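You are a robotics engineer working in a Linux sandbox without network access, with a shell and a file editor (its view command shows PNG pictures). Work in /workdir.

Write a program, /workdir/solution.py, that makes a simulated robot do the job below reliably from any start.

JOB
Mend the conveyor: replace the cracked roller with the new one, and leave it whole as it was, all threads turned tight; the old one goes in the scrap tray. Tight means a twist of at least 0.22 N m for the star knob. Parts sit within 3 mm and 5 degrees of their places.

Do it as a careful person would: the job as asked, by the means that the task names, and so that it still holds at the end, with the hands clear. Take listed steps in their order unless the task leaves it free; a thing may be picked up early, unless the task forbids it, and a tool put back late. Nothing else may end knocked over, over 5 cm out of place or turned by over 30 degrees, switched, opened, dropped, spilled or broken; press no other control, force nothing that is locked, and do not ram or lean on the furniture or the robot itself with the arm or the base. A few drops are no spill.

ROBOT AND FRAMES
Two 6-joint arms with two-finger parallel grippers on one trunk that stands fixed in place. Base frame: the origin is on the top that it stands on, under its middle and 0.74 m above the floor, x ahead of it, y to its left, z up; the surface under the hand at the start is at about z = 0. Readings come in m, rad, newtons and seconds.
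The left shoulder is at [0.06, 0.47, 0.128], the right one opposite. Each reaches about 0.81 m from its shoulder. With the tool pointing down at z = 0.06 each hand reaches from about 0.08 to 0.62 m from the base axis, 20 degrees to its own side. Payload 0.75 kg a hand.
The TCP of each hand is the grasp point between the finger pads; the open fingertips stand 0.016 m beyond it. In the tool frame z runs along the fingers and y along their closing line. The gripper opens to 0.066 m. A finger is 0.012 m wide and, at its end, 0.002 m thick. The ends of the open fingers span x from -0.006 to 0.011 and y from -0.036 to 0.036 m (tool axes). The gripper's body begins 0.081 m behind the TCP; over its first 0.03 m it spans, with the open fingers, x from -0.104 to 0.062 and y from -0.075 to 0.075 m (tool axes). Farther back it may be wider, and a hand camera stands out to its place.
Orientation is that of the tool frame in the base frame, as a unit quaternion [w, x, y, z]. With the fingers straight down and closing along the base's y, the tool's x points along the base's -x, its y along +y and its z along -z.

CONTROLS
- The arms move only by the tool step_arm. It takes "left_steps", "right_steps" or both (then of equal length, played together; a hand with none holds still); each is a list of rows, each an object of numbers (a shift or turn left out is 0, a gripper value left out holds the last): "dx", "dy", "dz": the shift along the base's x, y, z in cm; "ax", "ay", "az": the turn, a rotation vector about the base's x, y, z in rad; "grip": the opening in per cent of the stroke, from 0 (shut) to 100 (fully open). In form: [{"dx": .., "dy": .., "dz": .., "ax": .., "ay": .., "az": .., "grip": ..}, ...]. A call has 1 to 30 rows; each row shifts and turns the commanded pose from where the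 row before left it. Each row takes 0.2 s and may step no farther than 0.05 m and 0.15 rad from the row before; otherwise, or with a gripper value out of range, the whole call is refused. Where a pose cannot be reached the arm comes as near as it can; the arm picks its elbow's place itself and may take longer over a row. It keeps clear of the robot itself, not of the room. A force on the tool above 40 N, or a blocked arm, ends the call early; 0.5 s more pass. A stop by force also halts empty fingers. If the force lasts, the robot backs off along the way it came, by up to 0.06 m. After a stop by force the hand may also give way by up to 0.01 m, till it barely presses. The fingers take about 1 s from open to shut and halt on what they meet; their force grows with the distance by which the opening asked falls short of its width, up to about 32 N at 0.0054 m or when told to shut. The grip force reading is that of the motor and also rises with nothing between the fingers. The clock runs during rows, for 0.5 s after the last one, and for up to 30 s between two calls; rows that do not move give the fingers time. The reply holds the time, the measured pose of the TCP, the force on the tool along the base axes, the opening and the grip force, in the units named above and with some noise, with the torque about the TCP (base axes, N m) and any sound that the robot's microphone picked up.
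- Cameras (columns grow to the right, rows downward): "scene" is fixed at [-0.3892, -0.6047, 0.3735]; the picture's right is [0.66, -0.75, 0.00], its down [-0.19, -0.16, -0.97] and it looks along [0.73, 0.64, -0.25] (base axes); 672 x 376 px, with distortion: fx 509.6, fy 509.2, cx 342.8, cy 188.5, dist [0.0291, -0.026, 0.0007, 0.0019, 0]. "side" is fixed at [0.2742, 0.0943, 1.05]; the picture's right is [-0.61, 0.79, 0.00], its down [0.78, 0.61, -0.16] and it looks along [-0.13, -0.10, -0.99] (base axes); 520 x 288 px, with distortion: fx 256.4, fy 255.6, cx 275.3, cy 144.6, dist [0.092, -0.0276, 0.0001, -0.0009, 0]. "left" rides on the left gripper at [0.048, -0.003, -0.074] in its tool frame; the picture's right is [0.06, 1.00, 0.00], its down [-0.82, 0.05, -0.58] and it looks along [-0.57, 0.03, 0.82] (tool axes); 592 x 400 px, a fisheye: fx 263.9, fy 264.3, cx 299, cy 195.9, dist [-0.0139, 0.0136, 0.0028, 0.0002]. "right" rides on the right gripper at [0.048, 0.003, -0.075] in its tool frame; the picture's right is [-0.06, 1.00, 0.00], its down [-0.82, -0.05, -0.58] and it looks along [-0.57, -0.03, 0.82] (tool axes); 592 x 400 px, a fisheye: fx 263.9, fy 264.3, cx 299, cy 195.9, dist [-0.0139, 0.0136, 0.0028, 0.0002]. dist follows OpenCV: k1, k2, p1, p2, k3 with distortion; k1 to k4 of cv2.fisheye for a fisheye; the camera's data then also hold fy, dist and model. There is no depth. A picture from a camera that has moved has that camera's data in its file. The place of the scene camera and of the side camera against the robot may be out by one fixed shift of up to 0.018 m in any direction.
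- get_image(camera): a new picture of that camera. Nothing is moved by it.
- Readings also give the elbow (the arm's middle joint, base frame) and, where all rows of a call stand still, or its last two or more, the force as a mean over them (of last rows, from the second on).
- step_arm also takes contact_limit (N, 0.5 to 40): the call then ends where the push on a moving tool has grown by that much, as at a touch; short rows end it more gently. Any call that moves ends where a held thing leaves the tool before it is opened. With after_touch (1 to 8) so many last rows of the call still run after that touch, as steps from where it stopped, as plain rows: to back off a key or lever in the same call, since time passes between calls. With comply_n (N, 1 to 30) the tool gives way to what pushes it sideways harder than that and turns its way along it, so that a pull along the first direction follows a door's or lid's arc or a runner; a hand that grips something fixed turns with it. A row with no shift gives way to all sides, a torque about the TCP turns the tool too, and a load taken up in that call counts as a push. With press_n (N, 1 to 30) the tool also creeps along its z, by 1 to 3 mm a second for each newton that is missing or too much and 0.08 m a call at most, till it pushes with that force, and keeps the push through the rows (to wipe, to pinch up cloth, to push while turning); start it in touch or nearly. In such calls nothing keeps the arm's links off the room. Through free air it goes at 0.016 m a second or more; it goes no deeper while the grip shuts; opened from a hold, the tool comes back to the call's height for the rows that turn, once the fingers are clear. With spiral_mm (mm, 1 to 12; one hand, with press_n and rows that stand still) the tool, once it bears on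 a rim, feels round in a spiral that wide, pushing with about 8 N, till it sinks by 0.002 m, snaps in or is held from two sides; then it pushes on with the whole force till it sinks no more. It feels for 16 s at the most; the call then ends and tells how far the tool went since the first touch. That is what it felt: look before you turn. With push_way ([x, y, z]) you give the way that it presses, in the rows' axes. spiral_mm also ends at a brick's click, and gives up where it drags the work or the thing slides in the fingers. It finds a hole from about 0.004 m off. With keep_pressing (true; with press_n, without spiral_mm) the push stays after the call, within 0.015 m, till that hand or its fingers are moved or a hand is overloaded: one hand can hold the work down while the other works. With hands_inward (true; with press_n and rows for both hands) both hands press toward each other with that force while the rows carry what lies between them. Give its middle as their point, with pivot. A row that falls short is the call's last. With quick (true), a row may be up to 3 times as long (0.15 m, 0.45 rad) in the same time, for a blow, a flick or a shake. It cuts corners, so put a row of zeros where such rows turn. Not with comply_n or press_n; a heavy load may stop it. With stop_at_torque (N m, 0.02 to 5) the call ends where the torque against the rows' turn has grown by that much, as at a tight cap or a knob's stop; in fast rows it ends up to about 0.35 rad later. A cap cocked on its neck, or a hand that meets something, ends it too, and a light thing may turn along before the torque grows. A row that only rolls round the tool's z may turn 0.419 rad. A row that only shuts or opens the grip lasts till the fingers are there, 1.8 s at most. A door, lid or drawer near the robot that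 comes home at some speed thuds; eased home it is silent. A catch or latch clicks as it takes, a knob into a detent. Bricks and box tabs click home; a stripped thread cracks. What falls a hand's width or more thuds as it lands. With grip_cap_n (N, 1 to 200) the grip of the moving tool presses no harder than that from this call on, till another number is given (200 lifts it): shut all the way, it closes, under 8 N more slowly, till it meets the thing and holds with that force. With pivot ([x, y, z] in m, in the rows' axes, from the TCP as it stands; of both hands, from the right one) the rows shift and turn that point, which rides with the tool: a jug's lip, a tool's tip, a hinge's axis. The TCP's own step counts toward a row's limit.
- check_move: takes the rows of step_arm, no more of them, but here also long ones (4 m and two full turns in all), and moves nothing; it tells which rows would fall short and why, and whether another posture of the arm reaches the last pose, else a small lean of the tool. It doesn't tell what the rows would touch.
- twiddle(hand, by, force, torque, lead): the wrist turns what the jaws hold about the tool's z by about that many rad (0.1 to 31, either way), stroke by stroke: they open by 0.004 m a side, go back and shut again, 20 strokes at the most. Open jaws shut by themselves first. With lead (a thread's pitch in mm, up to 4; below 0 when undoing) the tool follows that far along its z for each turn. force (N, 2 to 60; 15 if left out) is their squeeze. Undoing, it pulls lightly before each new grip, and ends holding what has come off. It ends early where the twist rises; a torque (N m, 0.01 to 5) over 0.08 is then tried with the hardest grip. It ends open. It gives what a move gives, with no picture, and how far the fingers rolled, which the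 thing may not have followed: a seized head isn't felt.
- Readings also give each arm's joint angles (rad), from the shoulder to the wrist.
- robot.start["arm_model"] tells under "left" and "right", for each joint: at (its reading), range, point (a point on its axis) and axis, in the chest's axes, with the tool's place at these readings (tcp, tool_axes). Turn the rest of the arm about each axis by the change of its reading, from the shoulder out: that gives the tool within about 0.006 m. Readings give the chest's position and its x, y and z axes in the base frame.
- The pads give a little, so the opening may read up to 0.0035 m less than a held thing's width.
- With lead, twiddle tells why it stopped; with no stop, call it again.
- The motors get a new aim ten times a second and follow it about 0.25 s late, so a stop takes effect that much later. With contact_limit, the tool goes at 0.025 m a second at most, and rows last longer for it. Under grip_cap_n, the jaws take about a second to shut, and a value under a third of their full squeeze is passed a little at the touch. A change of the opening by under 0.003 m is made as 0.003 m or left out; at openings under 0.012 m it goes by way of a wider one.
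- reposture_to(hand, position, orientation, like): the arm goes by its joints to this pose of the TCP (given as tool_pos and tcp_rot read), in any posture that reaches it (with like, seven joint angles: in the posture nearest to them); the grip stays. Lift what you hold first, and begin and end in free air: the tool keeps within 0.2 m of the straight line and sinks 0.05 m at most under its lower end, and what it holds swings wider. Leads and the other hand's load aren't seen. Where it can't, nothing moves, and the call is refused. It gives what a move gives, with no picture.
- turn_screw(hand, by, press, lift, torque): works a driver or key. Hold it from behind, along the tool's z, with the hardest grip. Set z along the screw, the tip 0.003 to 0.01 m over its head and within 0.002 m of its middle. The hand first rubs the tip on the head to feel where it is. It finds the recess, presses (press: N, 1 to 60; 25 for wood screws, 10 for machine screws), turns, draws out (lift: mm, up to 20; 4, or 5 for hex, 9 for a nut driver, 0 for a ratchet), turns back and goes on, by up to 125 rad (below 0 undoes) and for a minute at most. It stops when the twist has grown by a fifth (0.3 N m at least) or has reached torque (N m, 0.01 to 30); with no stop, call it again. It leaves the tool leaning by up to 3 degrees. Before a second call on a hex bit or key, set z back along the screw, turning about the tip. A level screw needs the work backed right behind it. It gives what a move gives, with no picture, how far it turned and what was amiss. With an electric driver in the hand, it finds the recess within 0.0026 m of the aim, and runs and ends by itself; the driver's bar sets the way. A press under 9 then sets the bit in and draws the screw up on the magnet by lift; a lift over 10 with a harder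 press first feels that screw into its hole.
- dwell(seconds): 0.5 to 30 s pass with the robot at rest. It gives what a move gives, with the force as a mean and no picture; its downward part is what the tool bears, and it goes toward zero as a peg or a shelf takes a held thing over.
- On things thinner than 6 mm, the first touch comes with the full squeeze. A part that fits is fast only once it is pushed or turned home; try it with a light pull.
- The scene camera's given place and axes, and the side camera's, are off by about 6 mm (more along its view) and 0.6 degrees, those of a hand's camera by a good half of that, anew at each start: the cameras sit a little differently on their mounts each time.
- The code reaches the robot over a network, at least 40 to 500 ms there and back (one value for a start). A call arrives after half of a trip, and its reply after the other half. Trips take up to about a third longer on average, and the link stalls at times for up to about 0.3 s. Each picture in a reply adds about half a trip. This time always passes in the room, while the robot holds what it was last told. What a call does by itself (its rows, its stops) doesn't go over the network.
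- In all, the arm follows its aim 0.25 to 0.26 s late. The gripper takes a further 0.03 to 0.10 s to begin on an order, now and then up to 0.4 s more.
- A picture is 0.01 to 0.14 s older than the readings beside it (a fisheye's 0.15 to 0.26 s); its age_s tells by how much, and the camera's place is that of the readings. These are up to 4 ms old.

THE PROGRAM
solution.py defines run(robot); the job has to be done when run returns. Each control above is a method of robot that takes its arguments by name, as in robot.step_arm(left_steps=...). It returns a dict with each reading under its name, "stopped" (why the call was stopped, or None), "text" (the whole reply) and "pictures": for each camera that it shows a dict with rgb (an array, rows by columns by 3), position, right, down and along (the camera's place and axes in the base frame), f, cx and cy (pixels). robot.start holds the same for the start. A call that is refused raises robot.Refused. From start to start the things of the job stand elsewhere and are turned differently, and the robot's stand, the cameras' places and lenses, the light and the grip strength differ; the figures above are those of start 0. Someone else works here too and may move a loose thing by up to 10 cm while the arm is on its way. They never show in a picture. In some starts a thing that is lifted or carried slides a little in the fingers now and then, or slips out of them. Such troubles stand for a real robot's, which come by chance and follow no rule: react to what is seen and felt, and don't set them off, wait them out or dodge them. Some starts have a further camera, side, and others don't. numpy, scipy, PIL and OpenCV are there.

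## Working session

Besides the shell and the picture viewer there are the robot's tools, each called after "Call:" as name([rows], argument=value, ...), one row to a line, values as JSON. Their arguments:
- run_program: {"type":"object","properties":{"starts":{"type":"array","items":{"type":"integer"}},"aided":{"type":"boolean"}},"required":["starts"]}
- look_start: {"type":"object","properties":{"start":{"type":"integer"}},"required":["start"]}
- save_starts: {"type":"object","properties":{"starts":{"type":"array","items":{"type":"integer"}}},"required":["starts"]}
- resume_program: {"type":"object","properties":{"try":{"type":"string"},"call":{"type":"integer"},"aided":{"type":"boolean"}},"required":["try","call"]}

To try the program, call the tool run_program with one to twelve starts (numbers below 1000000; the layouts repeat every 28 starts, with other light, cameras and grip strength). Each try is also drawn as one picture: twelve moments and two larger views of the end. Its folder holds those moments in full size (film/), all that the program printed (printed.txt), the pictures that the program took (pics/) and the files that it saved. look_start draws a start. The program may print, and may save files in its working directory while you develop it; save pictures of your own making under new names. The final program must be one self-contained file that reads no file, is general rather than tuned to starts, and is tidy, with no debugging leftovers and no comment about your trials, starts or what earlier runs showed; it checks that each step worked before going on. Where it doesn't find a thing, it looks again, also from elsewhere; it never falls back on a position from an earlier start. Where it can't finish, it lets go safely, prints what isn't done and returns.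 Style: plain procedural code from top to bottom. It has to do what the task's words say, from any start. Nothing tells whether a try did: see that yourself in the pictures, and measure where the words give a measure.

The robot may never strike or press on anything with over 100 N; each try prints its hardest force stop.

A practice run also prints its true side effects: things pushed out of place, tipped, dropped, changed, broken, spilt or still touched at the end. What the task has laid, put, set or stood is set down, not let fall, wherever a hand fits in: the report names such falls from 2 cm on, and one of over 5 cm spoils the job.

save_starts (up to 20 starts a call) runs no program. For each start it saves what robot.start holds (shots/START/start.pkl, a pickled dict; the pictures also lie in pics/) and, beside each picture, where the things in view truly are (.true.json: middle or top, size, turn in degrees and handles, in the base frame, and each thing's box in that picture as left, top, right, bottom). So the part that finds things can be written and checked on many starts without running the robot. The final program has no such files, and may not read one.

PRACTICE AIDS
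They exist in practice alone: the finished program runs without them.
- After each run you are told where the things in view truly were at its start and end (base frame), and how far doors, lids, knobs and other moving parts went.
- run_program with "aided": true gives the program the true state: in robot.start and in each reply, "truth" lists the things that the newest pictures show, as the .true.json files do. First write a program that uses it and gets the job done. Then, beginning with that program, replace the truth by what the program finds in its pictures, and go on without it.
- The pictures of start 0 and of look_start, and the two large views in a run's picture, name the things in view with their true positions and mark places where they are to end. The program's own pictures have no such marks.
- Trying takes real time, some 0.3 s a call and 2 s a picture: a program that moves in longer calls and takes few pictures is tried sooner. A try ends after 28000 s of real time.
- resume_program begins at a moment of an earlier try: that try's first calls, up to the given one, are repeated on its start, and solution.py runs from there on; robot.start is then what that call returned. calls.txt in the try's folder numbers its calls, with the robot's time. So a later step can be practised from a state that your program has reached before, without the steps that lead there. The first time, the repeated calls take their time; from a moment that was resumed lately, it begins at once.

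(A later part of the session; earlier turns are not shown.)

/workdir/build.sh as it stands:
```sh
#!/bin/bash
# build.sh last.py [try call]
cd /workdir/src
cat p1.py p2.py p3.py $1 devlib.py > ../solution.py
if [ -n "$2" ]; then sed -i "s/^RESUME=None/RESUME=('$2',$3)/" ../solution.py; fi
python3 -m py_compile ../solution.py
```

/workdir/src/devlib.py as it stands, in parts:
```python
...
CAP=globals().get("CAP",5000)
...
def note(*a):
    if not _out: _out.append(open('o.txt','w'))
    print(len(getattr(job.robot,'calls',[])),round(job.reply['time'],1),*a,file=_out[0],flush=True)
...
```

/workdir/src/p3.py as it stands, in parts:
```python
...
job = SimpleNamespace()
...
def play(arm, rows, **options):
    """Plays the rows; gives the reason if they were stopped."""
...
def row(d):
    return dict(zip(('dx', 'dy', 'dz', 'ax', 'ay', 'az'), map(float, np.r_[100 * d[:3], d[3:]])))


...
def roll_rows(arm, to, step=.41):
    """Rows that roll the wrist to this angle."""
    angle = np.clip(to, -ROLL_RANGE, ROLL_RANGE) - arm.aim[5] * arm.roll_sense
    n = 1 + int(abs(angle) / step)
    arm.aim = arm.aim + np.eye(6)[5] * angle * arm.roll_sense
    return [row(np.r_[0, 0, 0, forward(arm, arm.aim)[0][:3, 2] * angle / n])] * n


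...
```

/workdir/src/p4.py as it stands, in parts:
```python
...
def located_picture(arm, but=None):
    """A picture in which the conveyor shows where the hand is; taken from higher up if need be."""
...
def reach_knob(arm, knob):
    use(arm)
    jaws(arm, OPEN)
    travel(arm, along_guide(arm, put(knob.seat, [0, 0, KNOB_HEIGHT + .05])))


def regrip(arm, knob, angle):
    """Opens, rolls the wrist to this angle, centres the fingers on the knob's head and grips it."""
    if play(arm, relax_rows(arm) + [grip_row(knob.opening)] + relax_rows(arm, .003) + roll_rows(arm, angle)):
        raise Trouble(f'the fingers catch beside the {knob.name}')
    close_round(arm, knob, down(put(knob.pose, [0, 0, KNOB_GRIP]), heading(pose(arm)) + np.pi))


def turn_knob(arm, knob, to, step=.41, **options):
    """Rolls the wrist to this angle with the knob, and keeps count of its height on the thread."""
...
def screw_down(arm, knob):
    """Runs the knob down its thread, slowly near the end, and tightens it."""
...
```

View /workdir/runs/044_start203/film.png

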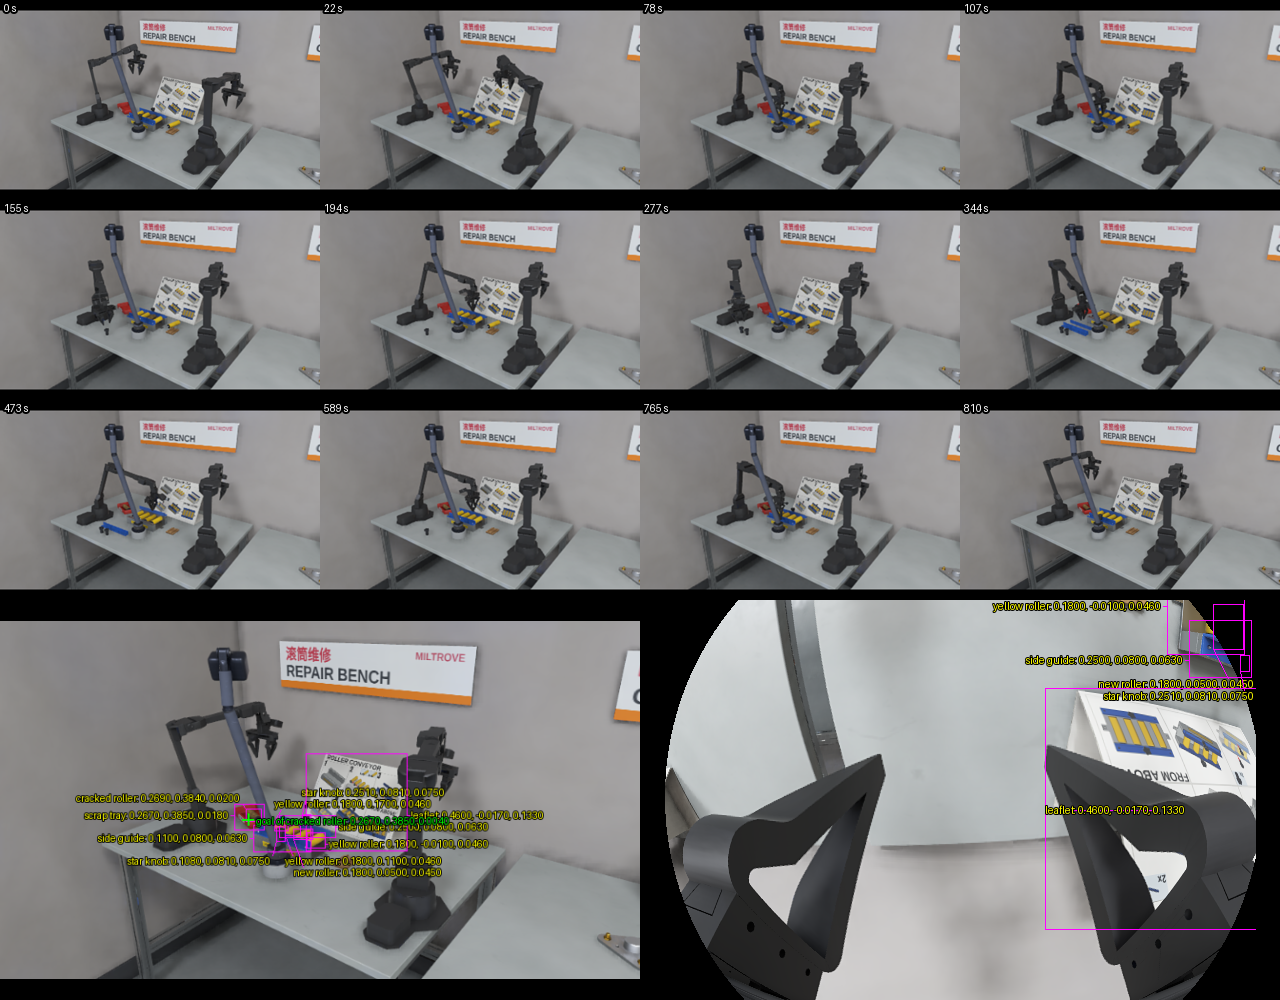

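```bash
cd /workdir && awk '$1>=345 && $1<=378' runs/044_start193/o.txt | grep -v "travel" | cut -c1-170; echo; awk '$1>=398 && $1<=432' runs/044_start194/o.txt | grep -v "travel" | awk '!/ spot / || $0 ~ /merit (1\.|0\.[7-9])/' | cut -c1-170; echo; awk '$1>=346 && $1<=352' runs/044_start195/o.txt | cut -c1-170; cat src/x8.py
```

```text
345 597.4   settle [-0.5, -0.3, -0.5] [-0.3, 0.3, 0.0] 2
346 597.4 locate right 320 0.87 [-0.6, 3.8, 0.5] [1.4, 1.0, -0.6] at [73.3, 0.6, 129.4] roll -0.7
346 597.4 held far knob 37 0.92 [0.0, 0.2, -0.2] [-0.1, -0.1, -0.8]  is [-0.2, 1.4, 45.9]
349 602.0   settle [0.1, -0.0, 0.3] [0.1, -0.1, -0.0] 3
350 603.1   lower 14.7 [-0.1, 0.1, 14.1] [ 0.2 -0.7  1.5]
351 604.3   lower 10.7 [-0.5, -0.4, 10.7] [-3.6 -5.5 -0.7]
352 605.5   lower 6.7 [-0.4, -0.5, 7.3] [-4.5 -6.  -1.1]
353 607.0   lower 2.7 [-0.4, 0.2, 1.6] [5.4 8.1 1. ]
354 608.2   lower -1.3 [-0.2, 0.5, -0.6] [5.4 8.9 1.3]
355 609.4   lower -5.3 [-0.5, -0.0, -0.5] [6.7 9.3 3.2]
355 609.4 home far knob -0.5 [-0.3, 0.4, -0.5]
356 613.7 turned 3.47 rise 5.6 [-0.6, 3.0, 51.1] gap 30.1 twist 0.04 lag 7.0 [ 6.   9.2 -2.3]
357 614.9 pull 5.0 0.1 [-5.2 -5.6 -3.8]
361 623.7   settle [1.3, 1.7, 3.5] [0.6, -0.3, 0.2] 2
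363 626.2   settle [-0.5, -1.6, -6.8] [-0.4, 0.3, -0.2] 1
363 626.2 TROUBLE the fingers do not get round the far knob
363 626.2 ===== put_on far knob
369 636.2 locate right 369 0.86 [-0.3, 3.7, 0.8] [1.4, 1.2, -0.4] at [72.9, 1.5, 144.4] roll -0.7
373 643.6   settle [1.1, 0.6, -1.9] [0.1, -0.2, -0.0] 2
377 649.5   settle [-0.1, 0.2, 0.3] [-0.1, 0.1, 0.0] 2
377 649.5   settle [-0.1, 0.2, 0.3] [-0.1, 0.1, 0.0] 0

400 725.4 locate left 412 0.87 [1.8, -0.3, 0.8] [-0.4, -2.3, -1.8] at [72.2, 0.5, 147.9] roll -2.4
400 725.4 check far knob 0.86 [-0.3, -0.6, 1.5] [0.3, 0.5, 45.8]
400 725.4 ===== put_on near knob
400 725.4 choose 0 of 5 cost 0.005 room 21.0 stretch 514.7 lean [0.0, 0.0]
404 736.5 locate left 279 0.94 [-0.4, -6.1, 0.2] [-1.4, -1.5, -2.0] at [-140.8, -94.6, 131.0] roll 2.2
404 736.5 look near knob 0.92 [-2.1, -2.0, 1.7] [0.2, 0.2, -19.8] True
404 736.5 choose 1 of 5 cost 0.004 room 20.6 stretch 514.4 lean [0.0, 0.0]
408 741.9 look near knob 0.96 [-0.4, 1.8, -0.2] [0.1, 0.1, -1.5] False
408 741.9 choose 1 of 5 cost 0.0 room 21.6 stretch 512.7 lean [0.0, 0.0]
411 746.6   settle [-0.8, 0.8, -2.3] [0.1, 0.0, 0.0] 2
413 750.5   settle [-0.2, 0.7, 0.9] [0.0, -0.0, -0.0] 1
413 750.5   settle [-0.2, 0.7, 0.9] [0.0, -0.0, -0.0] 0
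414 751.9 TROUBLE the near knob is not in the fingers
414 751.9 ===== put_on near knob
417 756.6 choose 4 of 9 cost 0.011 room 108.4 stretch 554.0 lean [0.0, 0.0]
421 764.0 locate left 405 0.98 [-0.3, -5.3, 1.9] [-2.0, -2.0, -1.9] at [-140.5, -90.5, 171.1] roll -1.3
421 764.0 spot near knob upturned knob 0 0.53 0.63 merit 0.9 [215.3, -106.4, -0.4] 56.1
421 764.0 spot near knob knob 0 0.52 0.98 merit 1.22 [209.2, -107.9, 4.0] 54.0
421 764.0 choose 0 of 5 cost 0.45 room 36.0 stretch 611.1 lean [0.0, 0.0]
424 769.4 look near knob 0.95 [-0.8, -0.9, 1.6] [-0.1, -0.1, -0.2] False
424 769.4 choose 0 of 5 cost 0.461 room 37.0 stretch 611.9 lean [0.0, 0.0]
429 775.0 look near knob 0.9 [0.3, 0.2, -0.0] [-0.0, -0.3, -0.4] False
429 775.0 choose 0 of 5 cost 0.459 room 36.7 stretch 611.8 lean [0.0, 0.0]
430 777.1   settle [0.5, 0.3, -0.4] [0.4, 0.1, 0.1] 1

347 638.8 travel right cost 0.3 [[325.5, -465.0, 120.0], [306.0, -118.9, 144.5]]
350 644.6 locate FAILED 114 0.3
350 644.6 locate right 356 0.92 [0.1, -0.6, 1.1] [2.4, 3.6, -3.7] at [61.3, -1.5, 144.0] roll -0.6
350 644.6 held far knob 34 0.83 [-1.9, 0.5, -0.8] [0.3, -0.2, -1.7]  is [-1.8, 0.5, 44.4]
351 646.9   settle [-1.3, -0.5, -0.1] [0.1, -0.1, 0.1] 1
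352 646.9 locate right 314 0.95 [0.4, -0.7, 0.3] [2.3, 3.5, -3.9] at [74.3, -1.3, 127.0] roll -0.6
352 646.9 held far knob 33 0.8 [-0.0, 0.1, 0.2] [0.2, -0.1, -0.6]  is [-1.9, 0.6, 44.6]
# fault injection: a knob is let go at a random moment of its way between its seat and its place
def drop_on_way(arm,thing,T,rs):
    sync(arm);way=plan_way(arm,T);marks=[pose(arm)]+way
    cost=np.array([length(apart(a,b)[:3])/.025+length(apart(a,b)[3:])/.13+3 for a,b in zip(marks,marks[1:])])
    cost[0]*=.5;i=rs.choice(len(way),p=cost/cost.sum())
    for F in way[:i]: move(arm,F,.025)
    rows=rows_to(arm,joints_for(arm,way[i])+arm.sag,.025);k=rs.randint(len(rows))
    rows=rows[:k+2];rows[k]=dict(rows[k],**grip_row(arm.gap+.006))
    play(arm,rows);sync(arm)
    thing.state,thing.pose='lost',pose(arm)@thing.in_hand
    note('INJECT drop',thing.name,'leg',i,'of',len(way),mm(put(inv(job.conveyor),thing.pose[:3,3])))
    raise Trouble('injected')
_done=[];SEED=0
def cycle(k):
    def step(t):
        arm=job.fitter
        if k not in _done:
            rs=np.random.RandomState(int(abs(job.conveyor[:2,3].sum())*1e6)%100000+k+SEED)
            if t.state=='seated':
                unscrew(arm,t);_done.append(k)
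                drop_on_way(arm,t,raised(aim_load(arm,t,t.place),.055)@inv(t.in_hand),rs)
            grasp(arm,t);_done.append(k)
            drop_on_way(arm,t,along_guide(arm,put(t.seat,[0,0,KNOB_GRIP+.045])),rs)
        if t.state=='lost': search(arm,t)
        note('FOUND',t.name,t.kind,t.state,mm(put(inv(job.conveyor),t.pose[:3,3])),[(x['centre'],x['tilt']) for x in job.robot.truth if x['name']=='star knob'])
        if t.state=='seated': return
        grasp(arm,t);lay_aside(arm,t);note('RECOVERED',t.name)
    return step
def persist(step, thing):
    for attempt in range(8):
        try:
            if attempt: free_hand(job.active)
            return step(thing)
        except Trouble as trouble:
            note('TROUBLE', trouble)
            if attempt == 7 or 'not found' in str(trouble): raise
def run(robot):
    set_up(robot)
    job.conveyor, job.things, job.active = None, [], job.arms['right']
    s=plan_job();bad=[]
    for k in range(4):
        if len(_kept)>70: break
        t=s[k%2][1]
        if t.name in bad: continue
        try: persist(cycle(k),t)
        except Trouble as e:
            note('NOT RECOVERED',t.name,e,[(mm(put(inv(job.conveyor),x['centre'])),x['tilt']) for x in job.robot.truth if x['name']=='star knob']);bad.append(t.name);free_hand(job.active)
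    park(job.active)
```

```bash
cd /workdir && python3 - <<'EOF'
s=open('src/x8.py').read()
s=s.replace("_done=[];SEED=0","_done=[];SEED=5;CAP=1350")
s=s.replace("def run(robot):","""def breakaway(arm,knob,what):
    reach_knob(arm,knob);located_picture(arm);regrip(arm,knob,1.)
    r=[]
    for _ in range(22):
        play(arm,roll_rows(arm,arm.aim[5]*arm.roll_sense-.025)+[row(np.zeros(6))]*2);r.append(round(-arm.twist,2))
        if len(r)>8 and r[-1]<.08 and max(r)>.15: break
    note('BREAKAWAY',what,max(r),r)
    turn_knob(arm,knob,-1.5)
def run(robot):""")
s=s.replace("    for k in range(4):\n        if len(_kept)>70: break","""    t=s[0][1];breakaway(job.fitter,t,'as found');screw_down(job.fitter,t);breakaway(job.fitter,t,'as tightened')
    for k in range(6):
        if len(_kept)>75 or _time.time()-job.robot.t0>950: break""")
open('src/x11.py','w').write(s)
EOF
./build.sh "p4.py x11.py"
```

```text
(no output)
```

Call:
run_program(starts=[14,15,16,17,18,19,20,21], aided=true)

```text
start 14: the program ran to its end; ended at 903 s after 518 calls; force stops 0; side effects: none; picture: runs/045_start14/film.png
truly, at the start (base frame, m): yellow roller middle [0.23, 0.12, 0.046], turned -90.0 degrees; yellow roller middle [0.23, 0.06, 0.046], turned -90.0 degrees; new roller middle [0.282, -0.156, 0.016], turned 78.0 degrees; yellow roller middle [0.23, -0.06, 0.046], turned -90.0 degrees; side guide middle [0.3, 0.03, 0.063], turned -90.0 degrees; side guide middle [0.16, 0.03, 0.063], turned 90.0 degrees; star knob middle [0.302, 0.029, 0.075], turned -90.0 degrees; star knob middle [0.158, 0.029, 0.075], turned -90.0 degrees; cracked roller middle [0.23, 0.0, 0.046], turned -90.0 degrees; scrap top [0.399, 0.3, 0.004], turned -60.0 degrees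; leaflet middle [0.504, -0.056, 0.133], turned -93.0 degrees; scrap tray middle [0.399, 0.3, 0.018], turned -60.0 degrees
truly, at the end (base frame, m): yellow roller middle [0.23, 0.12, 0.046], turned -90.0 degrees; yellow roller middle [0.23, 0.06, 0.046], turned -90.0 degrees; new roller middle [0.282, -0.156, 0.016], turned 78.0 degrees; yellow roller middle [0.23, -0.06, 0.046], turned -90.0 degrees; side guide middle [0.3, 0.03, 0.063], turned -90.0 degrees; side guide middle [0.16, 0.03, 0.063], turned 90.0 degrees; star knob middle [0.319, 0.504, 0.021], turned -2.0 degrees; star knob middle [0.168, 0.255, 0.021], turned 72.0 degrees; cracked roller middle [0.23, 0.0, 0.046], turned -90.0 degrees; scrap top [0.399, 0.3, 0.004], turned -60.0 degrees; scrap tray middle [0.399, 0.3, 0.018], turned -60.0 degrees; leaflet middle [0.504, -0.056, 0.133], turned -93.0 degrees
real 1132 cpu 120 pics 50

start 15: the program ran to its end; ended at 936 s after 463 calls; force stops 0; side effects: none; picture: runs/045_start15/film.png
truly, at the start (base frame, m): yellow roller middle [0.28, 0.07, 0.046], turned -90.0 degrees; yellow roller middle [0.28, 0.01, 0.046], turned -90.0 degrees; new roller middle [0.251, -0.319, 0.016], turned 75.0 degrees; yellow roller middle [0.28, -0.11, 0.046], turned -90.0 degrees; side guide middle [0.35, -0.02, 0.063], turned -90.0 degrees; side guide middle [0.21, -0.02, 0.063], turned 90.0 degrees; star knob middle [0.352, -0.021, 0.075], turned -90.0 degrees; star knob middle [0.208, -0.021, 0.075], turned -90.0 degrees; cracked roller middle [0.28, -0.05, 0.046], turned -90.0 degrees; scrap top [0.31, 0.311, 0.004], turned -56.0 degrees; leaflet middle [0.547, -0.048, 0.133], turned -91.0 degrees; scrap tray middle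 [0.31, 0.311, 0.018], turned -56.0 degrees
truly, at the end (base frame, m): yellow roller middle [0.28, 0.07, 0.046], turned -90.0 degrees; yellow roller middle [0.28, 0.01, 0.046], turned -90.0 degrees; new roller middle [0.251, -0.319, 0.016], turned 75.0 degrees; yellow roller middle [0.28, -0.11, 0.046], turned -90.0 degrees; side guide middle [0.35, -0.02, 0.063], turned -90.0 degrees; side guide middle [0.21, -0.02, 0.063], turned 90.0 degrees; star knob middle [-0.044, -0.201, 0.021], turned 3.0 degrees; star knob middle [0.322, -0.467, 0.021], turned 3.0 degrees; cracked roller middle [0.28, -0.05, 0.046], turned -90.0 degrees; scrap top [0.31, 0.311, 0.004], turned -56.0 degrees; scrap tray middle [0.31, 0.311, 0.018], turned -56.0 degrees; leaflet middle [0.547, -0.047, 0.133], turned -91.0 degrees
real 1275 cpu 215 pics 59

start 16: the program ran to its end; ended at 898 s after 443 calls; force stops 0; side effects: none; picture: runs/045_start16/film.png
truly, at the start (base frame, m): yellow roller middle [0.18, 0.02, 0.046], turned -90.0 degrees; yellow roller middle [0.18, -0.04, 0.046], turned -90.0 degrees; new roller middle [0.21, -0.415, 0.016], turned -120.0 degrees; yellow roller middle [0.18, -0.16, 0.046], turned -90.0 degrees; side guide middle [0.25, -0.07, 0.063], turned -90.0 degrees; side guide middle [0.11, -0.07, 0.063], turned 90.0 degrees; star knob middle [0.252, -0.071, 0.075], turned -90.0 degrees; star knob middle [0.108, -0.071, 0.075], turned -90.0 degrees; cracked roller middle [0.18, -0.1, 0.046], turned -90.0 degrees; scrap top [0.168, 0.19, 0.004], turned -91.0 degrees; leaflet middle [0.452, -0.081, 0.133], turned -88.0 degrees; scrap tray middle [0.168, 0.19, 0.018], turned -91.0 degrees
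truly, at the end (base frame, m): yellow roller middle [0.18, 0.02, 0.046], turned -90.0 degrees; yellow roller middle [0.18, -0.04, 0.046], turned -90.0 degrees; new roller middle [0.21, -0.415, 0.016], turned -120.0 degrees; yellow roller middle [0.18, -0.16, 0.046], turned -90.0 degrees; side guide middle [0.25, -0.07, 0.063], turned -90.0 degrees; side guide middle [0.11, -0.07, 0.063], turned 90.0 degrees; star knob middle [0.295, -0.535, 0.021], turned 143.0 degrees; star knob middle [0.058, -0.073, 0.015], turned 118.0 degrees; cracked roller middle [0.18, -0.1, 0.046], turned -90.0 degrees; scrap top [0.168, 0.19, 0.004], turned -91.0 degrees; scrap tray middle [0.168, 0.19, 0.018], turned -91.0 degrees; leaflet middle [0.452, -0.081, 0.133], turned -88.0 degrees
real 1116 cpu 139 pics 43

start 17: the program ran to its end; ended at 797 s after 471 calls; force stops 0; side effects: none; picture: runs/045_start17/film.png
truly, at the start (base frame, m): yellow roller middle [0.28, 0.12, 0.046], turned -90.0 degrees; yellow roller middle [0.28, 0.06, 0.046], turned -90.0 degrees; new roller middle [0.374, -0.306, 0.016], turned 46.0 degrees; yellow roller middle [0.28, -0.06, 0.046], turned -90.0 degrees; side guide middle [0.35, 0.03, 0.063], turned -90.0 degrees; side guide middle [0.21, 0.03, 0.063], turned 90.0 degrees; star knob middle [0.352, 0.029, 0.075], turned -90.0 degrees; star knob middle [0.208, 0.029, 0.075], turned -90.0 degrees; cracked roller middle [0.28, 0.0, 0.046], turned -90.0 degrees; scrap top [0.329, 0.35, 0.004], turned -80.0 degrees; scrap tray middle [0.329, 0.35, 0.018], turned -80.0 degrees; leaflet middle [0.545, 0.044, 0.133], turned -91.0 degrees
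truly, at the end (base frame, m): yellow roller middle [0.28, 0.12, 0.046], turned -90.0 degrees; yellow roller middle [0.28, 0.06, 0.046], turned -90.0 degrees; new roller middle [0.374, -0.306, 0.016], turned 46.0 degrees; yellow roller middle [0.28, -0.06, 0.046], turned -90.0 degrees; side guide middle [0.35, 0.03, 0.063], turned -90.0 degrees; side guide middle [0.21, 0.03, 0.063], turned 90.0 degrees; star knob middle [0.462, 0.456, 0.021], turned 143.0 degrees; star knob middle [-0.042, 0.2, 0.021], turned 144.0 degrees; cracked roller middle [0.28, 0.0, 0.046], turned -90.0 degrees; scrap top [0.328, 0.35, 0.004], turned -81.0 degrees; scrap tray middle [0.328, 0.35, 0.018], turned -81.0 degrees; leaflet middle [0.545, 0.044, 0.133], turned -91.0 degrees
real 1028 cpu 81 pics 46

start 18: the program ran to its end; ended at 825 s after 519 calls; force stops 0; side effects: none; picture: runs/045_start18/film.png
truly, at the start (base frame, m): yellow roller middle [0.28, 0.07, 0.046], turned -90.0 degrees; yellow roller middle [0.28, 0.01, 0.046], turned -90.0 degrees; new roller middle [0.106, -0.281, 0.016], turned 122.0 degrees; yellow roller middle [0.28, -0.11, 0.046], turned -90.0 degrees; side guide middle [0.35, -0.02, 0.063], turned -90.0 degrees; side guide middle [0.21, -0.02, 0.063], turned 90.0 degrees; star knob middle [0.352, -0.021, 0.075], turned -90.0 degrees; star knob middle [0.208, -0.021, 0.075], turned -90.0 degrees; cracked roller middle [0.28, -0.05, 0.046], turned -90.0 degrees; scrap top [0.4, 0.228, 0.004], turned -61.0 degrees; scrap tray middle [0.4, 0.228, 0.018], turned -61.0 degrees; leaflet middle [0.564, -0.163, 0.133], turned -83.0 degrees
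truly, at the end (base frame, m): yellow roller middle [0.28, 0.07, 0.046], turned -90.0 degrees; yellow roller middle [0.28, 0.01, 0.046], turned -90.0 degrees; new roller middle [0.106, -0.281, 0.016], turned 122.0 degrees; yellow roller middle [0.28, -0.11, 0.045], turned -90.0 degrees; side guide middle [0.35, -0.02, 0.063], turned -90.0 degrees; side guide middle [0.21, -0.02, 0.063], turned 90.0 degrees; star knob middle [-0.044, -0.216, 0.021], turned 2.0 degrees; star knob middle [0.412, -0.477, 0.021], turned -1.0 degrees; cracked roller middle [0.28, -0.05, 0.046], turned -90.0 degrees; scrap top [0.4, 0.228, 0.004], turned -61.0 degrees; scrap tray middle [0.4, 0.228, 0.018], turned -61.0 degrees; leaflet middle [0.564, -0.163, 0.133], turned -83.0 degrees
real 1102 cpu 111 pics 54

start 19: the program ran to its end; ended at 751 s after 478 calls; force stops 0; side effects: none; picture: runs/045_start19/film.png
truly, at the start (base frame, m): yellow roller middle [0.28, 0.12, 0.046], turned -90.0 degrees; yellow roller middle [0.28, 0.06, 0.046], turned -90.0 degrees; new roller middle [0.142, 0.013, 0.016], turned 6.0 degrees; yellow roller middle [0.28, -0.06, 0.046], turned -90.0 degrees; side guide middle [0.35, 0.03, 0.063], turned -90.0 degrees; side guide middle [0.21, 0.03, 0.063], turned 90.0 degrees; star knob middle [0.352, 0.029, 0.075], turned -90.0 degrees; star knob middle [0.208, 0.029, 0.075], turned -90.0 degrees; cracked roller middle [0.28, 0.0, 0.046], turned -90.0 degrees; scrap top [0.345, 0.356, 0.004], turned -62.0 degrees; leaflet middle [0.571, 0.052, 0.133], turned -84.0 degrees; scrap tray middle [0.345, 0.356, 0.018], turned -62.0 degrees
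truly, at the end (base frame, m): yellow roller middle [0.28, 0.12, 0.045], turned -90.0 degrees; yellow roller middle [0.28, 0.06, 0.046], turned -90.0 degrees; new roller middle [0.142, 0.013, 0.016], turned 6.0 degrees; yellow roller middle [0.28, -0.06, 0.046], turned -90.0 degrees; side guide middle [0.35, 0.03, 0.063], turned -90.0 degrees; side guide middle [0.21, 0.03, 0.063], turned 90.0 degrees; star knob middle [0.052, 0.235, 0.021], turned -143.0 degrees; star knob middle [0.402, 0.518, 0.021], turned -76.0 degrees; cracked roller middle [0.28, 0.0, 0.046], turned -90.0 degrees; scrap top [0.345, 0.356, 0.004], turned -61.0 degrees; scrap tray middle [0.345, 0.356, 0.018], turned -61.0 degrees; leaflet middle [0.571, 0.052, 0.133], turned -84.0 degrees
real 971 cpu 110 pics 47

start 20: the program crashed; ended at 893 s after 354 calls; force stops 0; side effects: none; picture: runs/045_start20/film.png
truly, at the start (base frame, m): yellow roller middle [0.18, 0.12, 0.046], turned -90.0 degrees; yellow roller middle [0.18, 0.06, 0.046], turned -90.0 degrees; new roller middle [0.186, -0.28, 0.016], turned -65.0 degrees; yellow roller middle [0.18, -0.06, 0.046], turned -90.0 degrees; side guide middle [0.25, 0.03, 0.063], turned -90.0 degrees; side guide middle [0.11, 0.03, 0.063], turned 90.0 degrees; star knob middle [0.252, 0.029, 0.075], turned -90.0 degrees; star knob middle [0.108, 0.029, 0.075], turned -90.0 degrees; cracked roller middle [0.18, 0.0, 0.046], turned -90.0 degrees; scrap top [0.343, 0.298, 0.004], turned -62.0 degrees; leaflet middle [0.444, -0.074, 0.133], turned -75.0 degrees; scrap tray middle [0.343, 0.298, 0.018], turned -62.0 degrees
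truly, at the end (base frame, m): yellow roller middle [0.18, 0.12, 0.045], turned -90.0 degrees; yellow roller middle [0.18, 0.06, 0.046], turned -90.0 degrees; new roller middle [0.186, -0.28, 0.016], turned -65.0 degrees; yellow roller middle [0.18, -0.06, 0.046], turned -90.0 degrees; side guide middle [0.25, 0.03, 0.063], turned -90.0 degrees; side guide middle [0.11, 0.03, 0.063], turned 90.0 degrees; star knob middle [0.252, 0.029, 0.075], turned -90.0 degrees; star knob middle [0.312, 0.504, 0.015], turned 137.0 degrees; cracked roller middle [0.18, 0.0, 0.046], turned -90.0 degrees; scrap top [0.343, 0.298, 0.004], turned -62.0 degrees; scrap tray middle [0.343, 0.298, 0.018], turned -62.0 degrees; leaflet middle [0.444, -0.074, 0.133], turned -75.0 degrees
real 1351 cpu 367 pics 66
Traceback (most recent call last):
  File "solution.py", line 1933, in run
    try: _run(r)
         ~~~~^^^
  File "solution.py", line 1884, in run
    try: persist(cycle(k),t)
         ~~~~~~~^^^^^^^^^^^^
  File "solution.py", line 1863, in persist
    return step(thing)
  File "solution.py", line 1857, in step
    grasp(arm,t);lay_aside(arm,t);note('RECOVERED',t.name)
    ~~~~~^^^^^^^
  File "solution.py", line 1425, in grasp
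    reach_over(arm, thing)
    ~~~~~~~~~~^^^^^^^^^^^^
  File "solution.py", line 1377, in reach_over
    if not look_at(arm, thing):
           ~~~~~~~^^^^^^^^^^^^
  File "solution.py", line 1205, in look_at
    search(arm, thing)
    ~~~~~~^^^^^^^^^^^^
  File "solution.py", line 1192, in search
    if spot(look_round(each, x, y), thing, least):
            ~~~~~~~~~~^^^^^^^^^^^^
  File "solution.py", line 1161, in look_round
    move(arm, T)
    ~~~~^^^^^^^^
  File "solution.py", line 610, in move
    stopped = play(arm, rows_to(arm, q + arm.sag + sense * arm.play, step) + [row(np.zeros(6))], **options)
  File "solution.py", line 552, in play
    reply = job.robot.step_arm(**{arm.name + '_steps': rows[first:first + 30]}, **options)
  File "solution.py", line 1913, in call
    assert _time.time()-s.t0<CAP,'time cap'
           ^^^^^^^^^^^^^^^^^^^^^
AssertionError: time cap

start 21: the program ran to its end; ended at 971 s after 561 calls; force stops 4, the hardest at 48 N; side effects: none; picture: runs/045_start21/film.png
truly, at the start (base frame, m): yellow roller middle [0.18, -0.03, 0.046], turned -90.0 degrees; yellow roller middle [0.18, -0.09, 0.046], turned -90.0 degrees; new roller middle [0.132, -0.273, 0.016], turned -107.0 degrees; yellow roller middle [0.18, -0.21, 0.046], turned -90.0 degrees; side guide middle [0.25, -0.12, 0.063], turned -90.0 degrees; side guide middle [0.11, -0.12, 0.063], turned 90.0 degrees; star knob middle [0.252, -0.121, 0.075], turned -90.0 degrees; star knob middle [0.108, -0.121, 0.075], turned -90.0 degrees; cracked roller middle [0.18, -0.15, 0.046], turned -90.0 degrees; scrap top [0.269, 0.1, 0.004], turned -93.0 degrees; leaflet middle [0.471, -0.157, 0.133], turned -94.0 degrees
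truly, at the end (base frame, m): yellow roller middle [0.18, -0.03, 0.046], turned -90.0 degrees; yellow roller middle [0.18, -0.09, 0.046], turned -90.0 degrees; new roller middle [0.131, -0.276, 0.016], turned 73.0 degrees; yellow roller middle [0.18, -0.21, 0.046], turned -90.0 degrees; side guide middle [0.25, -0.12, 0.063], turned -90.0 degrees; side guide middle [0.11, -0.12, 0.063], turned 90.0 degrees; star knob middle [-0.148, -0.168, 0.021], turned 1.0 degrees; star knob middle [0.309, -0.594, 0.021], turned 73.0 degrees; cracked roller middle [0.18, -0.15, 0.046], turned -90.0 degrees; scrap top [0.269, 0.1, 0.004], turned -93.0 degrees; leaflet middle [0.471, -0.157, 0.133], turned -94.0 degrees; scrap tray middle [0.269, 0.1, 0.018], turned -93.0 degrees
real 1264 cpu 154 pics 61
```

```bash
cd /workdir; grep -h BREAKAWAY runs/045_*/o.txt | cut -c1-170; for s in 14 15 16 17 18 19 20 21; do echo == $s; grep -E "INJECT|FOUND|RECOVERED|TROUBLE|STOP.*(force on|blocked)|PLACE|SHORT" runs/045_start$s/o.txt | grep -v injected | cut -c1-170; done
```

```text
53 89.8 BREAKAWAY as found 0.11 [np.float64(0.08), np.float64(0.08), np.float64(0.06), np.float64(0.06), np.float64(0.11), np.float64(0.08), np.float64(0.06), np.float64(
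93 146.0 BREAKAWAY as tightened 0.36 [np.float64(0.21), np.float64(0.27), np.float64(0.29), np.float64(0.35), np.float64(0.36), np.float64(0.35), np.float64(0.31), np.flo
51 90.5 BREAKAWAY as found 0.11 [np.float64(0.11), np.float64(0.09), np.float64(0.1), np.float64(0.1), np.float64(0.09), np.float64(0.08), np.float64(0.04), np.float64(0.
85 140.2 BREAKAWAY as tightened 0.32 [np.float64(0.17), np.float64(0.32), np.float64(0.3), np.float64(0.26), np.float64(0.23), np.float64(0.2), np.float64(0.16), np.float
48 89.5 BREAKAWAY as found 0.12 [np.float64(0.12), np.float64(0.09), np.float64(0.12), np.float64(0.1), np.float64(0.09), np.float64(0.06), np.float64(0.03), np.float64(0
89 153.6 BREAKAWAY as tightened 0.32 [np.float64(0.17), np.float64(0.26), np.float64(0.3), np.float64(0.32), np.float64(0.31), np.float64(0.25), np.float64(0.24), np.floa
55 96.6 BREAKAWAY as found 0.1 [np.float64(0.09), np.float64(0.1), np.float64(0.03), np.float64(0.06), np.float64(0.07), np.float64(0.05), np.float64(0.03), np.float64(0.
100 165.6 BREAKAWAY as tightened 0.3 [np.float64(0.22), np.float64(0.27), np.float64(0.29), np.float64(0.3), np.float64(0.25), np.float64(0.25), np.float64(0.23), np.floa
48 78.8 BREAKAWAY as found 0.1 [np.float64(0.1), np.float64(0.1), np.float64(0.03), np.float64(0.05), np.float64(0.04), np.float64(0.02), np.float64(0.03), np.float64(0.0
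85 126.2 BREAKAWAY as tightened 0.33 [np.float64(0.19), np.float64(0.28), np.float64(0.33), np.float64(0.31), np.float64(0.27), np.float64(0.26), np.float64(0.22), np.flo
53 85.0 BREAKAWAY as found 0.13 [np.float64(0.08), np.float64(0.13), np.float64(0.08), np.float64(0.08), np.float64(0.06), np.float64(0.04), np.float64(0.06), np.float64(
89 131.9 BREAKAWAY as tightened 0.31 [np.float64(0.16), np.float64(0.31), np.float64(0.28), np.float64(0.27), np.float64(0.26), np.float64(0.21), np.float64(0.23), np.flo
53 87.8 BREAKAWAY as found 0.09 [np.float64(0.09), np.float64(0.06), np.float64(0.06), np.float64(0.07), np.float64(0.06), np.float64(0.04), np.float64(0.01), np.float64(
97 145.0 BREAKAWAY as tightened 0.38 [np.float64(0.14), np.float64(0.29), np.float64(0.35), np.float64(0.38), np.float64(0.25), np.float64(0.22), np.float64(0.28), np.flo
48 76.7 BREAKAWAY as found 0.12 [np.float64(0.12), np.float64(0.07), np.float64(0.11), np.float64(0.09), np.float64(0.01), np.float64(0.06), np.float64(0.09), np.float64(
86 125.3 BREAKAWAY as tightened 0.31 [np.float64(0.14), np.float64(0.31), np.float64(0.28), np.float64(0.21), np.float64(0.25), np.float64(0.24), np.float64(0.23), np.flo
== 14
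146 249.7 INJECT drop near knob leg 1 of 3 [-51.4, 94.7, 105.6]
156 280.4 FOUND near knob upturned knob loose [-152.4, 30.9, 0.0] [([0.302, 0.029, 0.075], 0), ([0.077, 0.062, 0.021], 180)]
191 342.1 TROUBLE the near knob had to be righted first
198 351.8 FOUND near knob fallen knob loose [37.9, 242.2, 0.0] [([0.302, 0.029, 0.075], 0), ([0.265, 0.268, 0.014], 82)]
223 396.9 TROUBLE the near knob had to be righted first
229 404.8 FOUND near knob knob loose [-330.1, 146.1, 0.0] [([0.302, 0.029, 0.075], 0), ([-0.099, 0.174, 0.021], 0)]
256 443.0 RECOVERED near knob
305 545.2 INJECT drop far knob leg 2 of 3 [78.9, 191.9, 61.4]
311 553.8 FOUND far knob fallen knob loose [51.6, 166.9, 0.0] [([0.285, 0.2, 0.014], 82), ([-0.093, 0.189, 0.021], 0)]
340 602.4 TROUBLE the far knob had to be righted first
345 610.1 FOUND far knob fallen knob loose [94.7, 466.0, 0.0] [([0.317, 0.507, 0.014], 82), ([-0.093, 0.189, 0.021], 0)]
369 653.2 TROUBLE the far knob had to be righted first
371 656.4 STOP stopped in row 6 (left hand): the arm was blocked (forearm on something outside); the commanded pose is now th [0.8 0.1 0.9] 0.02
375 663.0 FOUND far knob knob loose [80.8, 461.9, 0.0] [([0.306, 0.499, 0.021], 0), ([-0.093, 0.189, 0.021], 0)]
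401 697.2 RECOVERED far knob
419 723.3 INJECT drop near knob leg 1 of 3 [-211.0, 88.1, 74.7]
431 754.3 FOUND near knob fallen knob loose [-297.4, 43.7, 0.0] [([0.319, 0.504, 0.021], 0), ([-0.066, 0.081, 0.014], 82)]
456 799.4 TROUBLE the near knob had to be righted first
461 810.1 FOUND near knob fallen knob loose [-331.3, 158.4, 0.0] [([0.319, 0.504, 0.021], 0), ([-0.097, 0.193, 0.014], 82)]
485 855.4 TROUBLE the near knob had to be righted first
492 868.5 FOUND near knob knob loose [-61.1, 240.5, 0.0] [([0.319, 0.504, 0.021], 0), ([0.169, 0.273, 0.021], 0)]
516 899.6 RECOVERED near knob
== 15
135 240.3 INJECT drop near knob leg 1 of 3 [-158.1, -72.6, 104.3]
142 253.7 FOUND near knob fallen knob loose [-128.7, 17.9, 0.0] [([0.352, -0.021, 0.075], 0), ([0.148, -0.006, 0.014], 82)]
169 301.1 TROUBLE the near knob had to be righted first
174 307.8 FOUND near knob fallen knob loose [-332.9, -177.6, 0.0] [([0.352, -0.021, 0.075], 0), ([-0.053, -0.199, 0.014], 82)]
200 358.6 TROUBLE the near knob had to be righted first
228 441.6 FOUND near knob fallen knob loose [22.6, -438.0, 0.0] [([0.352, -0.021, 0.075], 0), ([0.309, -0.469, 0.021], 0)]
262 510.6 RECOVERED near knob
313 615.7 INJECT drop far knob leg 1 of 3 [71.0, -142.2, 103.0]
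333 683.5 FOUND far knob upturned knob loose [14.3, -169.3, 0.0] [([0.295, -0.189, 0.021], 180), ([0.322, -0.467, 0.021], 0)]
394 813.5 TROUBLE the far knob had to be righted first
401 824.2 FOUND far knob fallen knob loose [89.7, -262.4, 0.0] [([0.368, -0.279, 0.012], 82), ([0.322, -0.467, 0.021], 0)]
428 876.6 TROUBLE the far knob had to be righted first
437 896.0 FOUND far knob knob loose [-335.9, -159.7, 0.0] [([-0.053, -0.179, 0.021], 0), ([0.322, -0.467, 0.021], 0)]
461 929.6 RECOVERED far knob
== 16
136 256.9 INJECT drop near knob leg 1 of 3 [-110.4, -23.3, 109.5]
143 271.5 FOUND near knob fallen knob loose [-120.1, -7.0, 0.0] [([0.252, -0.071, 0.075], 0), ([0.058, -0.073, 0.015], 82)]
161 305.2 TROUBLE the fingers do not get round the near knob
170 333.9 FOUND near knob fallen knob loose [-121.0, -7.0, 0.0] [([0.252, -0.071, 0.075], 0), ([0.058, -0.073, 0.015], 82)]
189 365.5 TROUBLE the fingers do not get round the near knob
195 374.3 FOUND near knob fallen knob loose [-119.7, -7.3, 0.0] [([0.252, -0.071, 0.075], 0), ([0.058, -0.073, 0.015], 82)]
215 418.1 TROUBLE the fingers do not get round the near knob
225 454.2 FOUND near knob fallen knob loose [-120.8, -6.6, 0.0] [([0.252, -0.071, 0.075], 0), ([0.058, -0.073, 0.015], 82)]
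241 482.7 TROUBLE the fingers do not get round the near knob
250 512.5 FOUND near knob fallen knob loose [-120.7, -6.9, 0.0] [([0.252, -0.071, 0.075], 0), ([0.058, -0.073, 0.015], 82)]
269 542.2 TROUBLE the fingers do not get round the near knob
278 569.4 FOUND near knob fallen knob loose [-120.0, -7.0, 0.0] [([0.252, -0.071, 0.075], 0), ([0.058, -0.073, 0.015], 82)]
297 601.4 TROUBLE the fingers do not get round the near knob
303 610.4 FOUND near knob fallen knob loose [-119.9, -7.3, 0.0] [([0.252, -0.071, 0.075], 0), ([0.058, -0.073, 0.015], 82)]
322 645.1 TROUBLE the fingers do not get round the near knob
322 645.1 NOT RECOVERED near knob the fingers do not get round the near knob [([67.1, -4.1, 75.0], 0), ([-126.8, -9.5, 15.0], 82)]
379 767.3 INJECT drop far knob leg 2 of 3 [-290.5, -182.3, 60.4]
386 781.5 FOUND far knob fallen knob loose [-335.7, -122.3, 0.0] [([-0.155, -0.197, 0.012], 82), ([0.058, -0.073, 0.015], 82)]
412 847.5 TROUBLE the far knob had to be righted first
418 858.3 FOUND far knob knob loose [118.9, -484.9, 0.0] [([0.301, -0.54, 0.021], 0), ([0.058, -0.073, 0.015], 82)]
441 893.5 RECOVERED far knob
== 17
148 265.3 INJECT drop near knob leg 1 of 3 [-53.0, 194.9, 107.7]
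154 274.2 FOUND near knob fallen knob loose [-72.9, 159.1, 0.0] [([0.352, 0.029, 0.075], 0), ([0.211, 0.188, 0.012], 82)]
177 314.5 TROUBLE the near knob had to be righted first
183 322.9 FOUND near knob knob loose [-324.1, 183.5, 0.0] [([0.352, 0.029, 0.075], 0), ([-0.041, 0.212, 0.021], 0)]
205 352.6 RECOVERED near knob
253 452.2 INJECT drop far knob leg 1 of 3 [-8.2, 162.0, 111.5]
260 462.4 FOUND far knob fallen knob loose [-31.4, 158.8, 0.0] [([0.251, 0.185, 0.015], 82), ([-0.039, 0.2, 0.021], 0)]
284 505.2 TROUBLE the far knob had to be righted first
289 512.6 FOUND far knob knob loose [176.9, 401.7, 0.0] [([0.461, 0.447, 0.021], 0), ([-0.039, 0.2, 0.021], 0)]
313 546.2 RECOVERED far knob
330 569.6 INJECT drop near knob leg 1 of 3 [-242.1, 119.8, 64.9]
336 577.2 FOUND near knob fallen knob loose [-249.5, 141.3, 0.0] [([0.467, 0.448, 0.021], 0), ([0.028, 0.171, 0.015], 82)]
362 625.5 TROUBLE the near knob had to be righted first
367 632.5 FOUND near knob knob loose [-333.6, 167.1, 0.0] [([0.467, 0.448, 0.021], 0), ([-0.054, 0.196, 0.021], 0)]
390 664.8 RECOVERED near knob
410 695.1 INJECT drop far knob leg 1 of 3 [126.6, 198.3, 86.0]
416 702.8 FOUND far knob fallen knob loose [158.7, 225.9, 0.0] [([0.443, 0.277, 0.014], 82), ([-0.042, 0.2, 0.021], 0)]
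440 749.4 TROUBLE the far knob had to be righted first
445 758.4 FOUND far knob knob loose [176.2, 399.8, 0.0] [([0.453, 0.457, 0.021], 0), ([-0.042, 0.2, 0.021], 0)]
469 793.1 RECOVERED far knob
== 18
130 220.1 INJECT drop near knob leg 1 of 3 [-124.4, -147.1, 104.8]
136 226.7 FOUND near knob fallen knob loose [-177.9, -26.0, 0.0] [([0.352, -0.021, 0.075], 0), ([0.102, -0.042, 0.014], 82)]
159 265.6 TROUBLE the near knob has left the fingers
167 277.4 FOUND near knob upturned knob loose [199.1, -508.6, 0.0] [([0.352, -0.021, 0.075], 0), ([0.475, -0.512, 0.021], 180)]
197 326.1 TROUBLE the near knob had to be righted first
204 334.5 FOUND near knob fallen knob loose [-310.9, -180.5, 0.0] [([0.352, -0.021, 0.075], 0), ([-0.02, -0.2, 0.014], 82)]
230 377.2 TROUBLE the near knob had to be righted first
237 386.6 FOUND near knob knob loose [140.2, -465.8, 0.0] [([0.352, -0.021, 0.075], 0), ([0.409, -0.465, 0.021], 0)]
249 401.5 TROUBLE the near knob has left the fingers
255 407.9 FOUND near knob knob loose [140.5, -461.2, 0.0] [([0.352, -0.021, 0.075], 0), ([0.411, -0.461, 0.021], 0)]
279 436.5 RECOVERED near knob
329 531.5 INJECT drop far knob leg 2 of 3 [16.3, -310.4, 78.7]
335 541.6 FOUND far knob fallen knob loose [36.6, -305.5, 0.0] [([0.311, -0.325, 0.012], 82), ([0.404, -0.463, 0.021], 0)]
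359 589.1 TROUBLE the far knob had to be righted first
364 598.8 FOUND far knob knob loose [-329.7, -197.3, 0.0] [([-0.038, -0.222, 0.021], 0), ([0.404, -0.463, 0.021], 0)]
387 629.3 RECOVERED far knob
405 653.5 INJECT drop near knob leg 1 of 3 [-15.7, -132.1, 91.3]
411 661.3 FOUND near knob fallen knob loose [-56.6, -177.9, 0.0] [([-0.044, -0.216, 0.021], 0), ([0.221, -0.194, 0.012], 82)]
427 688.9 TROUBLE the near knob has left the fingers
433 697.6 FOUND near knob fallen knob loose [55.8, -261.6, 0.0] [([-0.044, -0.216, 0.021], 0), ([0.333, -0.287, 0.014], 82)]
457 736.7 TROUBLE the near knob had to be righted first
462 743.9 FOUND near knob fallen knob loose [131.5, -464.2, 0.0] [([-0.044, -0.216, 0.021], 0), ([0.406, -0.48, 0.014], 82)]
488 785.8 TROUBLE the near knob had to be righted first
493 794.3 FOUND near knob knob loose [135.8, -458.0, 0.0] [([-0.044, -0.216, 0.021], 0), ([0.417, -0.474, 0.021], 0)]
517 822.4 RECOVERED near knob
== 19
136 222.2 INJECT drop near knob leg 1 of 3 [-35.1, 172.9, 108.7]
142 230.4 FOUND near knob fallen knob loose [0.6, 172.7, 0.0] [([0.352, 0.029, 0.075], 0), ([0.278, 0.198, 0.014], 82)]
169 284.6 TROUBLE the near knob had to be righted first
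179 308.7 FOUND near knob knob loose [134.7, 462.5, 0.0] [([0.352, 0.029, 0.075], 0), ([0.402, 0.512, 0.021], 0)]
206 344.0 RECOVERED near knob
257 440.1 INJECT drop far knob leg 2 of 3 [-15.1, 249.4, 61.1]
263 448.0 FOUND far knob knob loose [-14.6, 249.9, 0.0] [([0.268, 0.28, 0.021], 0), ([0.399, 0.516, 0.021], 0)]
288 481.7 RECOVERED far knob
306 504.2 INJECT drop near knob leg 1 of 3 [-43.8, 72.5, 92.8]
312 512.0 FOUND near knob fallen knob loose [-111.2, 273.5, 0.0] [([0.262, 0.281, 0.021], 0), ([0.166, 0.308, 0.012], 82)]
335 548.5 TROUBLE the near knob had to be righted first
340 556.5 FOUND near knob knob loose [111.3, 460.3, 0.0] [([0.262, 0.281, 0.021], 0), ([0.385, 0.51, 0.021], 0)]
366 588.6 RECOVERED near knob
382 607.3 INJECT drop far knob leg 1 of 3 [30.6, 117.3, 89.7]
388 614.4 FOUND far knob fallen knob loose [53.2, 205.7, 0.0] [([0.337, 0.232, 0.015], 82), ([0.402, 0.518, 0.021], 0)]
413 652.6 TROUBLE the far knob had to be righted first
418 658.5 FOUND far knob fallen knob loose [-35.1, 209.3, 0.0] [([0.24, 0.236, 0.015], 82), ([0.402, 0.518, 0.021], 0)]
445 704.5 TROUBLE the far knob had to be righted first
450 711.3 FOUND far knob knob loose [-227.8, 194.2, 0.0] [([0.048, 0.22, 0.021], 0), ([0.402, 0.518, 0.021], 0)]
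475 746.5 RECOVERED far knob
== 20
147 241.4 INJECT drop near knob leg 1 of 3 [-41.0, 152.7, 108.4]
153 248.2 FOUND near knob fallen knob loose [2.0, 236.0, 0.0] [([0.252, 0.029, 0.075], 0), ([0.182, 0.27, 0.015], 82)]
180 304.8 TROUBLE the near knob had to be righted first
192 338.0 FOUND near knob fallen knob loose [142.8, 480.6, 0.0] [([0.252, 0.029, 0.075], 0), ([0.312, 0.504, 0.015], 82)]
== 21
129 213.7 INJECT drop near knob leg 1 of 3 [-304.8, -65.4, 105.8]
142 246.9 FOUND near knob fallen knob loose [-200.3, -173.1, 0.0] [([0.252, -0.121, 0.075], 0), ([-0.015, -0.294, 0.012], 82)]
169 303.3 TROUBLE the near knob had to be righted first
175 312.4 FOUND near knob knob loose [119.4, -460.7, 0.0] [([0.252, -0.121, 0.075], 0), ([0.288, -0.587, 0.021], 0)]
199 340.9 RECOVERED near knob
240 428.9 INJECT drop far knob leg 2 of 3 [-305.3, -115.7, 59.9]
247 441.4 FOUND far knob fallen knob loose [-335.9, -88.8, 0.0] [([-0.151, -0.212, 0.015], 82), ([0.292, -0.591, 0.021], 0)]
263 474.6 SHORT [14.4, 313.5, 2.3]
263 474.6 PLACE TAKEN
268 492.5 SHORT [-372.1, 21.8, 2.1]
268 492.5 PLACE TAKEN
284 517.6 TROUBLE the far knob had to be righted first
291 531.9 FOUND far knob fallen knob loose [-338.1, -154.9, 0.0] [([-0.155, -0.279, 0.012], 82), ([0.292, -0.591, 0.021], 0)]
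318 575.7 TROUBLE the far knob had to be righted first
325 584.4 FOUND far knob knob loose [-339.4, -43.6, 0.0] [([-0.156, -0.164, 0.021], 0), ([0.292, -0.591, 0.021], 0)]
348 615.3 RECOVERED far knob
366 641.1 INJECT drop near knob leg 1 of 3 [-7.3, -157.9, 86.8]
372 648.6 FOUND near knob fallen knob loose [30.5, -168.3, 0.0] [([-0.148, -0.168, 0.021], 0), ([0.211, -0.293, 0.012], 82)]
385 675.6 STOP stopped in row 2 (right hand): the force on the tool passed its limit at 42 N (the readings are from after the [-0.4 -0.3  2.5] 0.0
386 676.5 TROUBLE the right hand has met something
392 682.7 FOUND near knob fallen knob loose [30.2, -168.9, 0.0] [([-0.148, -0.168, 0.021], 0), ([0.211, -0.293, 0.012], 82)]
404 701.8 STOP stopped in row 5 (right hand): the force on the tool changed by as much as was asked; the commanded pose now l [-2.  -2.4  7.5] -0.01
406 703.9 STOP stopped in row 2 (right hand): the force on the tool passed its limit at 48 N (the readings are from after the [-1.2 -1.7  5.2] 0.01
407 704.7 TROUBLE the right hand has met something
413 711.5 FOUND near knob fallen knob loose [30.2, -169.1, 0.0] [([-0.148, -0.168, 0.021], 0), ([0.211, -0.293, 0.012], 82)]
426 737.4 STOP stopped in row 2 (right hand): the force on the tool passed its limit at 45 N (the readings are from after the [ 0.1 -1.6  3.4] -0.04
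427 738.2 TROUBLE the right hand has met something
433 749.2 FOUND near knob fallen knob loose [30.1, -169.1, 0.0] [([-0.148, -0.168, 0.021], 0), ([0.211, -0.293, 0.012], 82)]
460 803.1 STOP stopped in row 2 (right hand): the force on the tool passed its limit at 41 N (the readings are from after the [-2.9 -2.6  8.7] -0.02
461 804.0 TROUBLE the right hand has met something
467 814.5 FOUND near knob fallen knob loose [30.1, -168.9, 0.0] [([-0.148, -0.168, 0.021], 0), ([0.211, -0.293, 0.012], 82)]
498 866.8 TROUBLE the near knob had to be righted first
503 874.1 FOUND near knob fallen knob loose [-330.8, -93.8, 0.0] [([-0.148, -0.168, 0.021], 0), ([-0.148, -0.218, 0.012], 82)]
530 930.4 TROUBLE the near knob had to be righted first
536 939.4 FOUND near knob knob loose [134.3, -463.6, 0.0] [([-0.148, -0.168, 0.021], 0), ([0.304, -0.591, 0.021], 0)]
559 967.0 RECOVERED near knob
```

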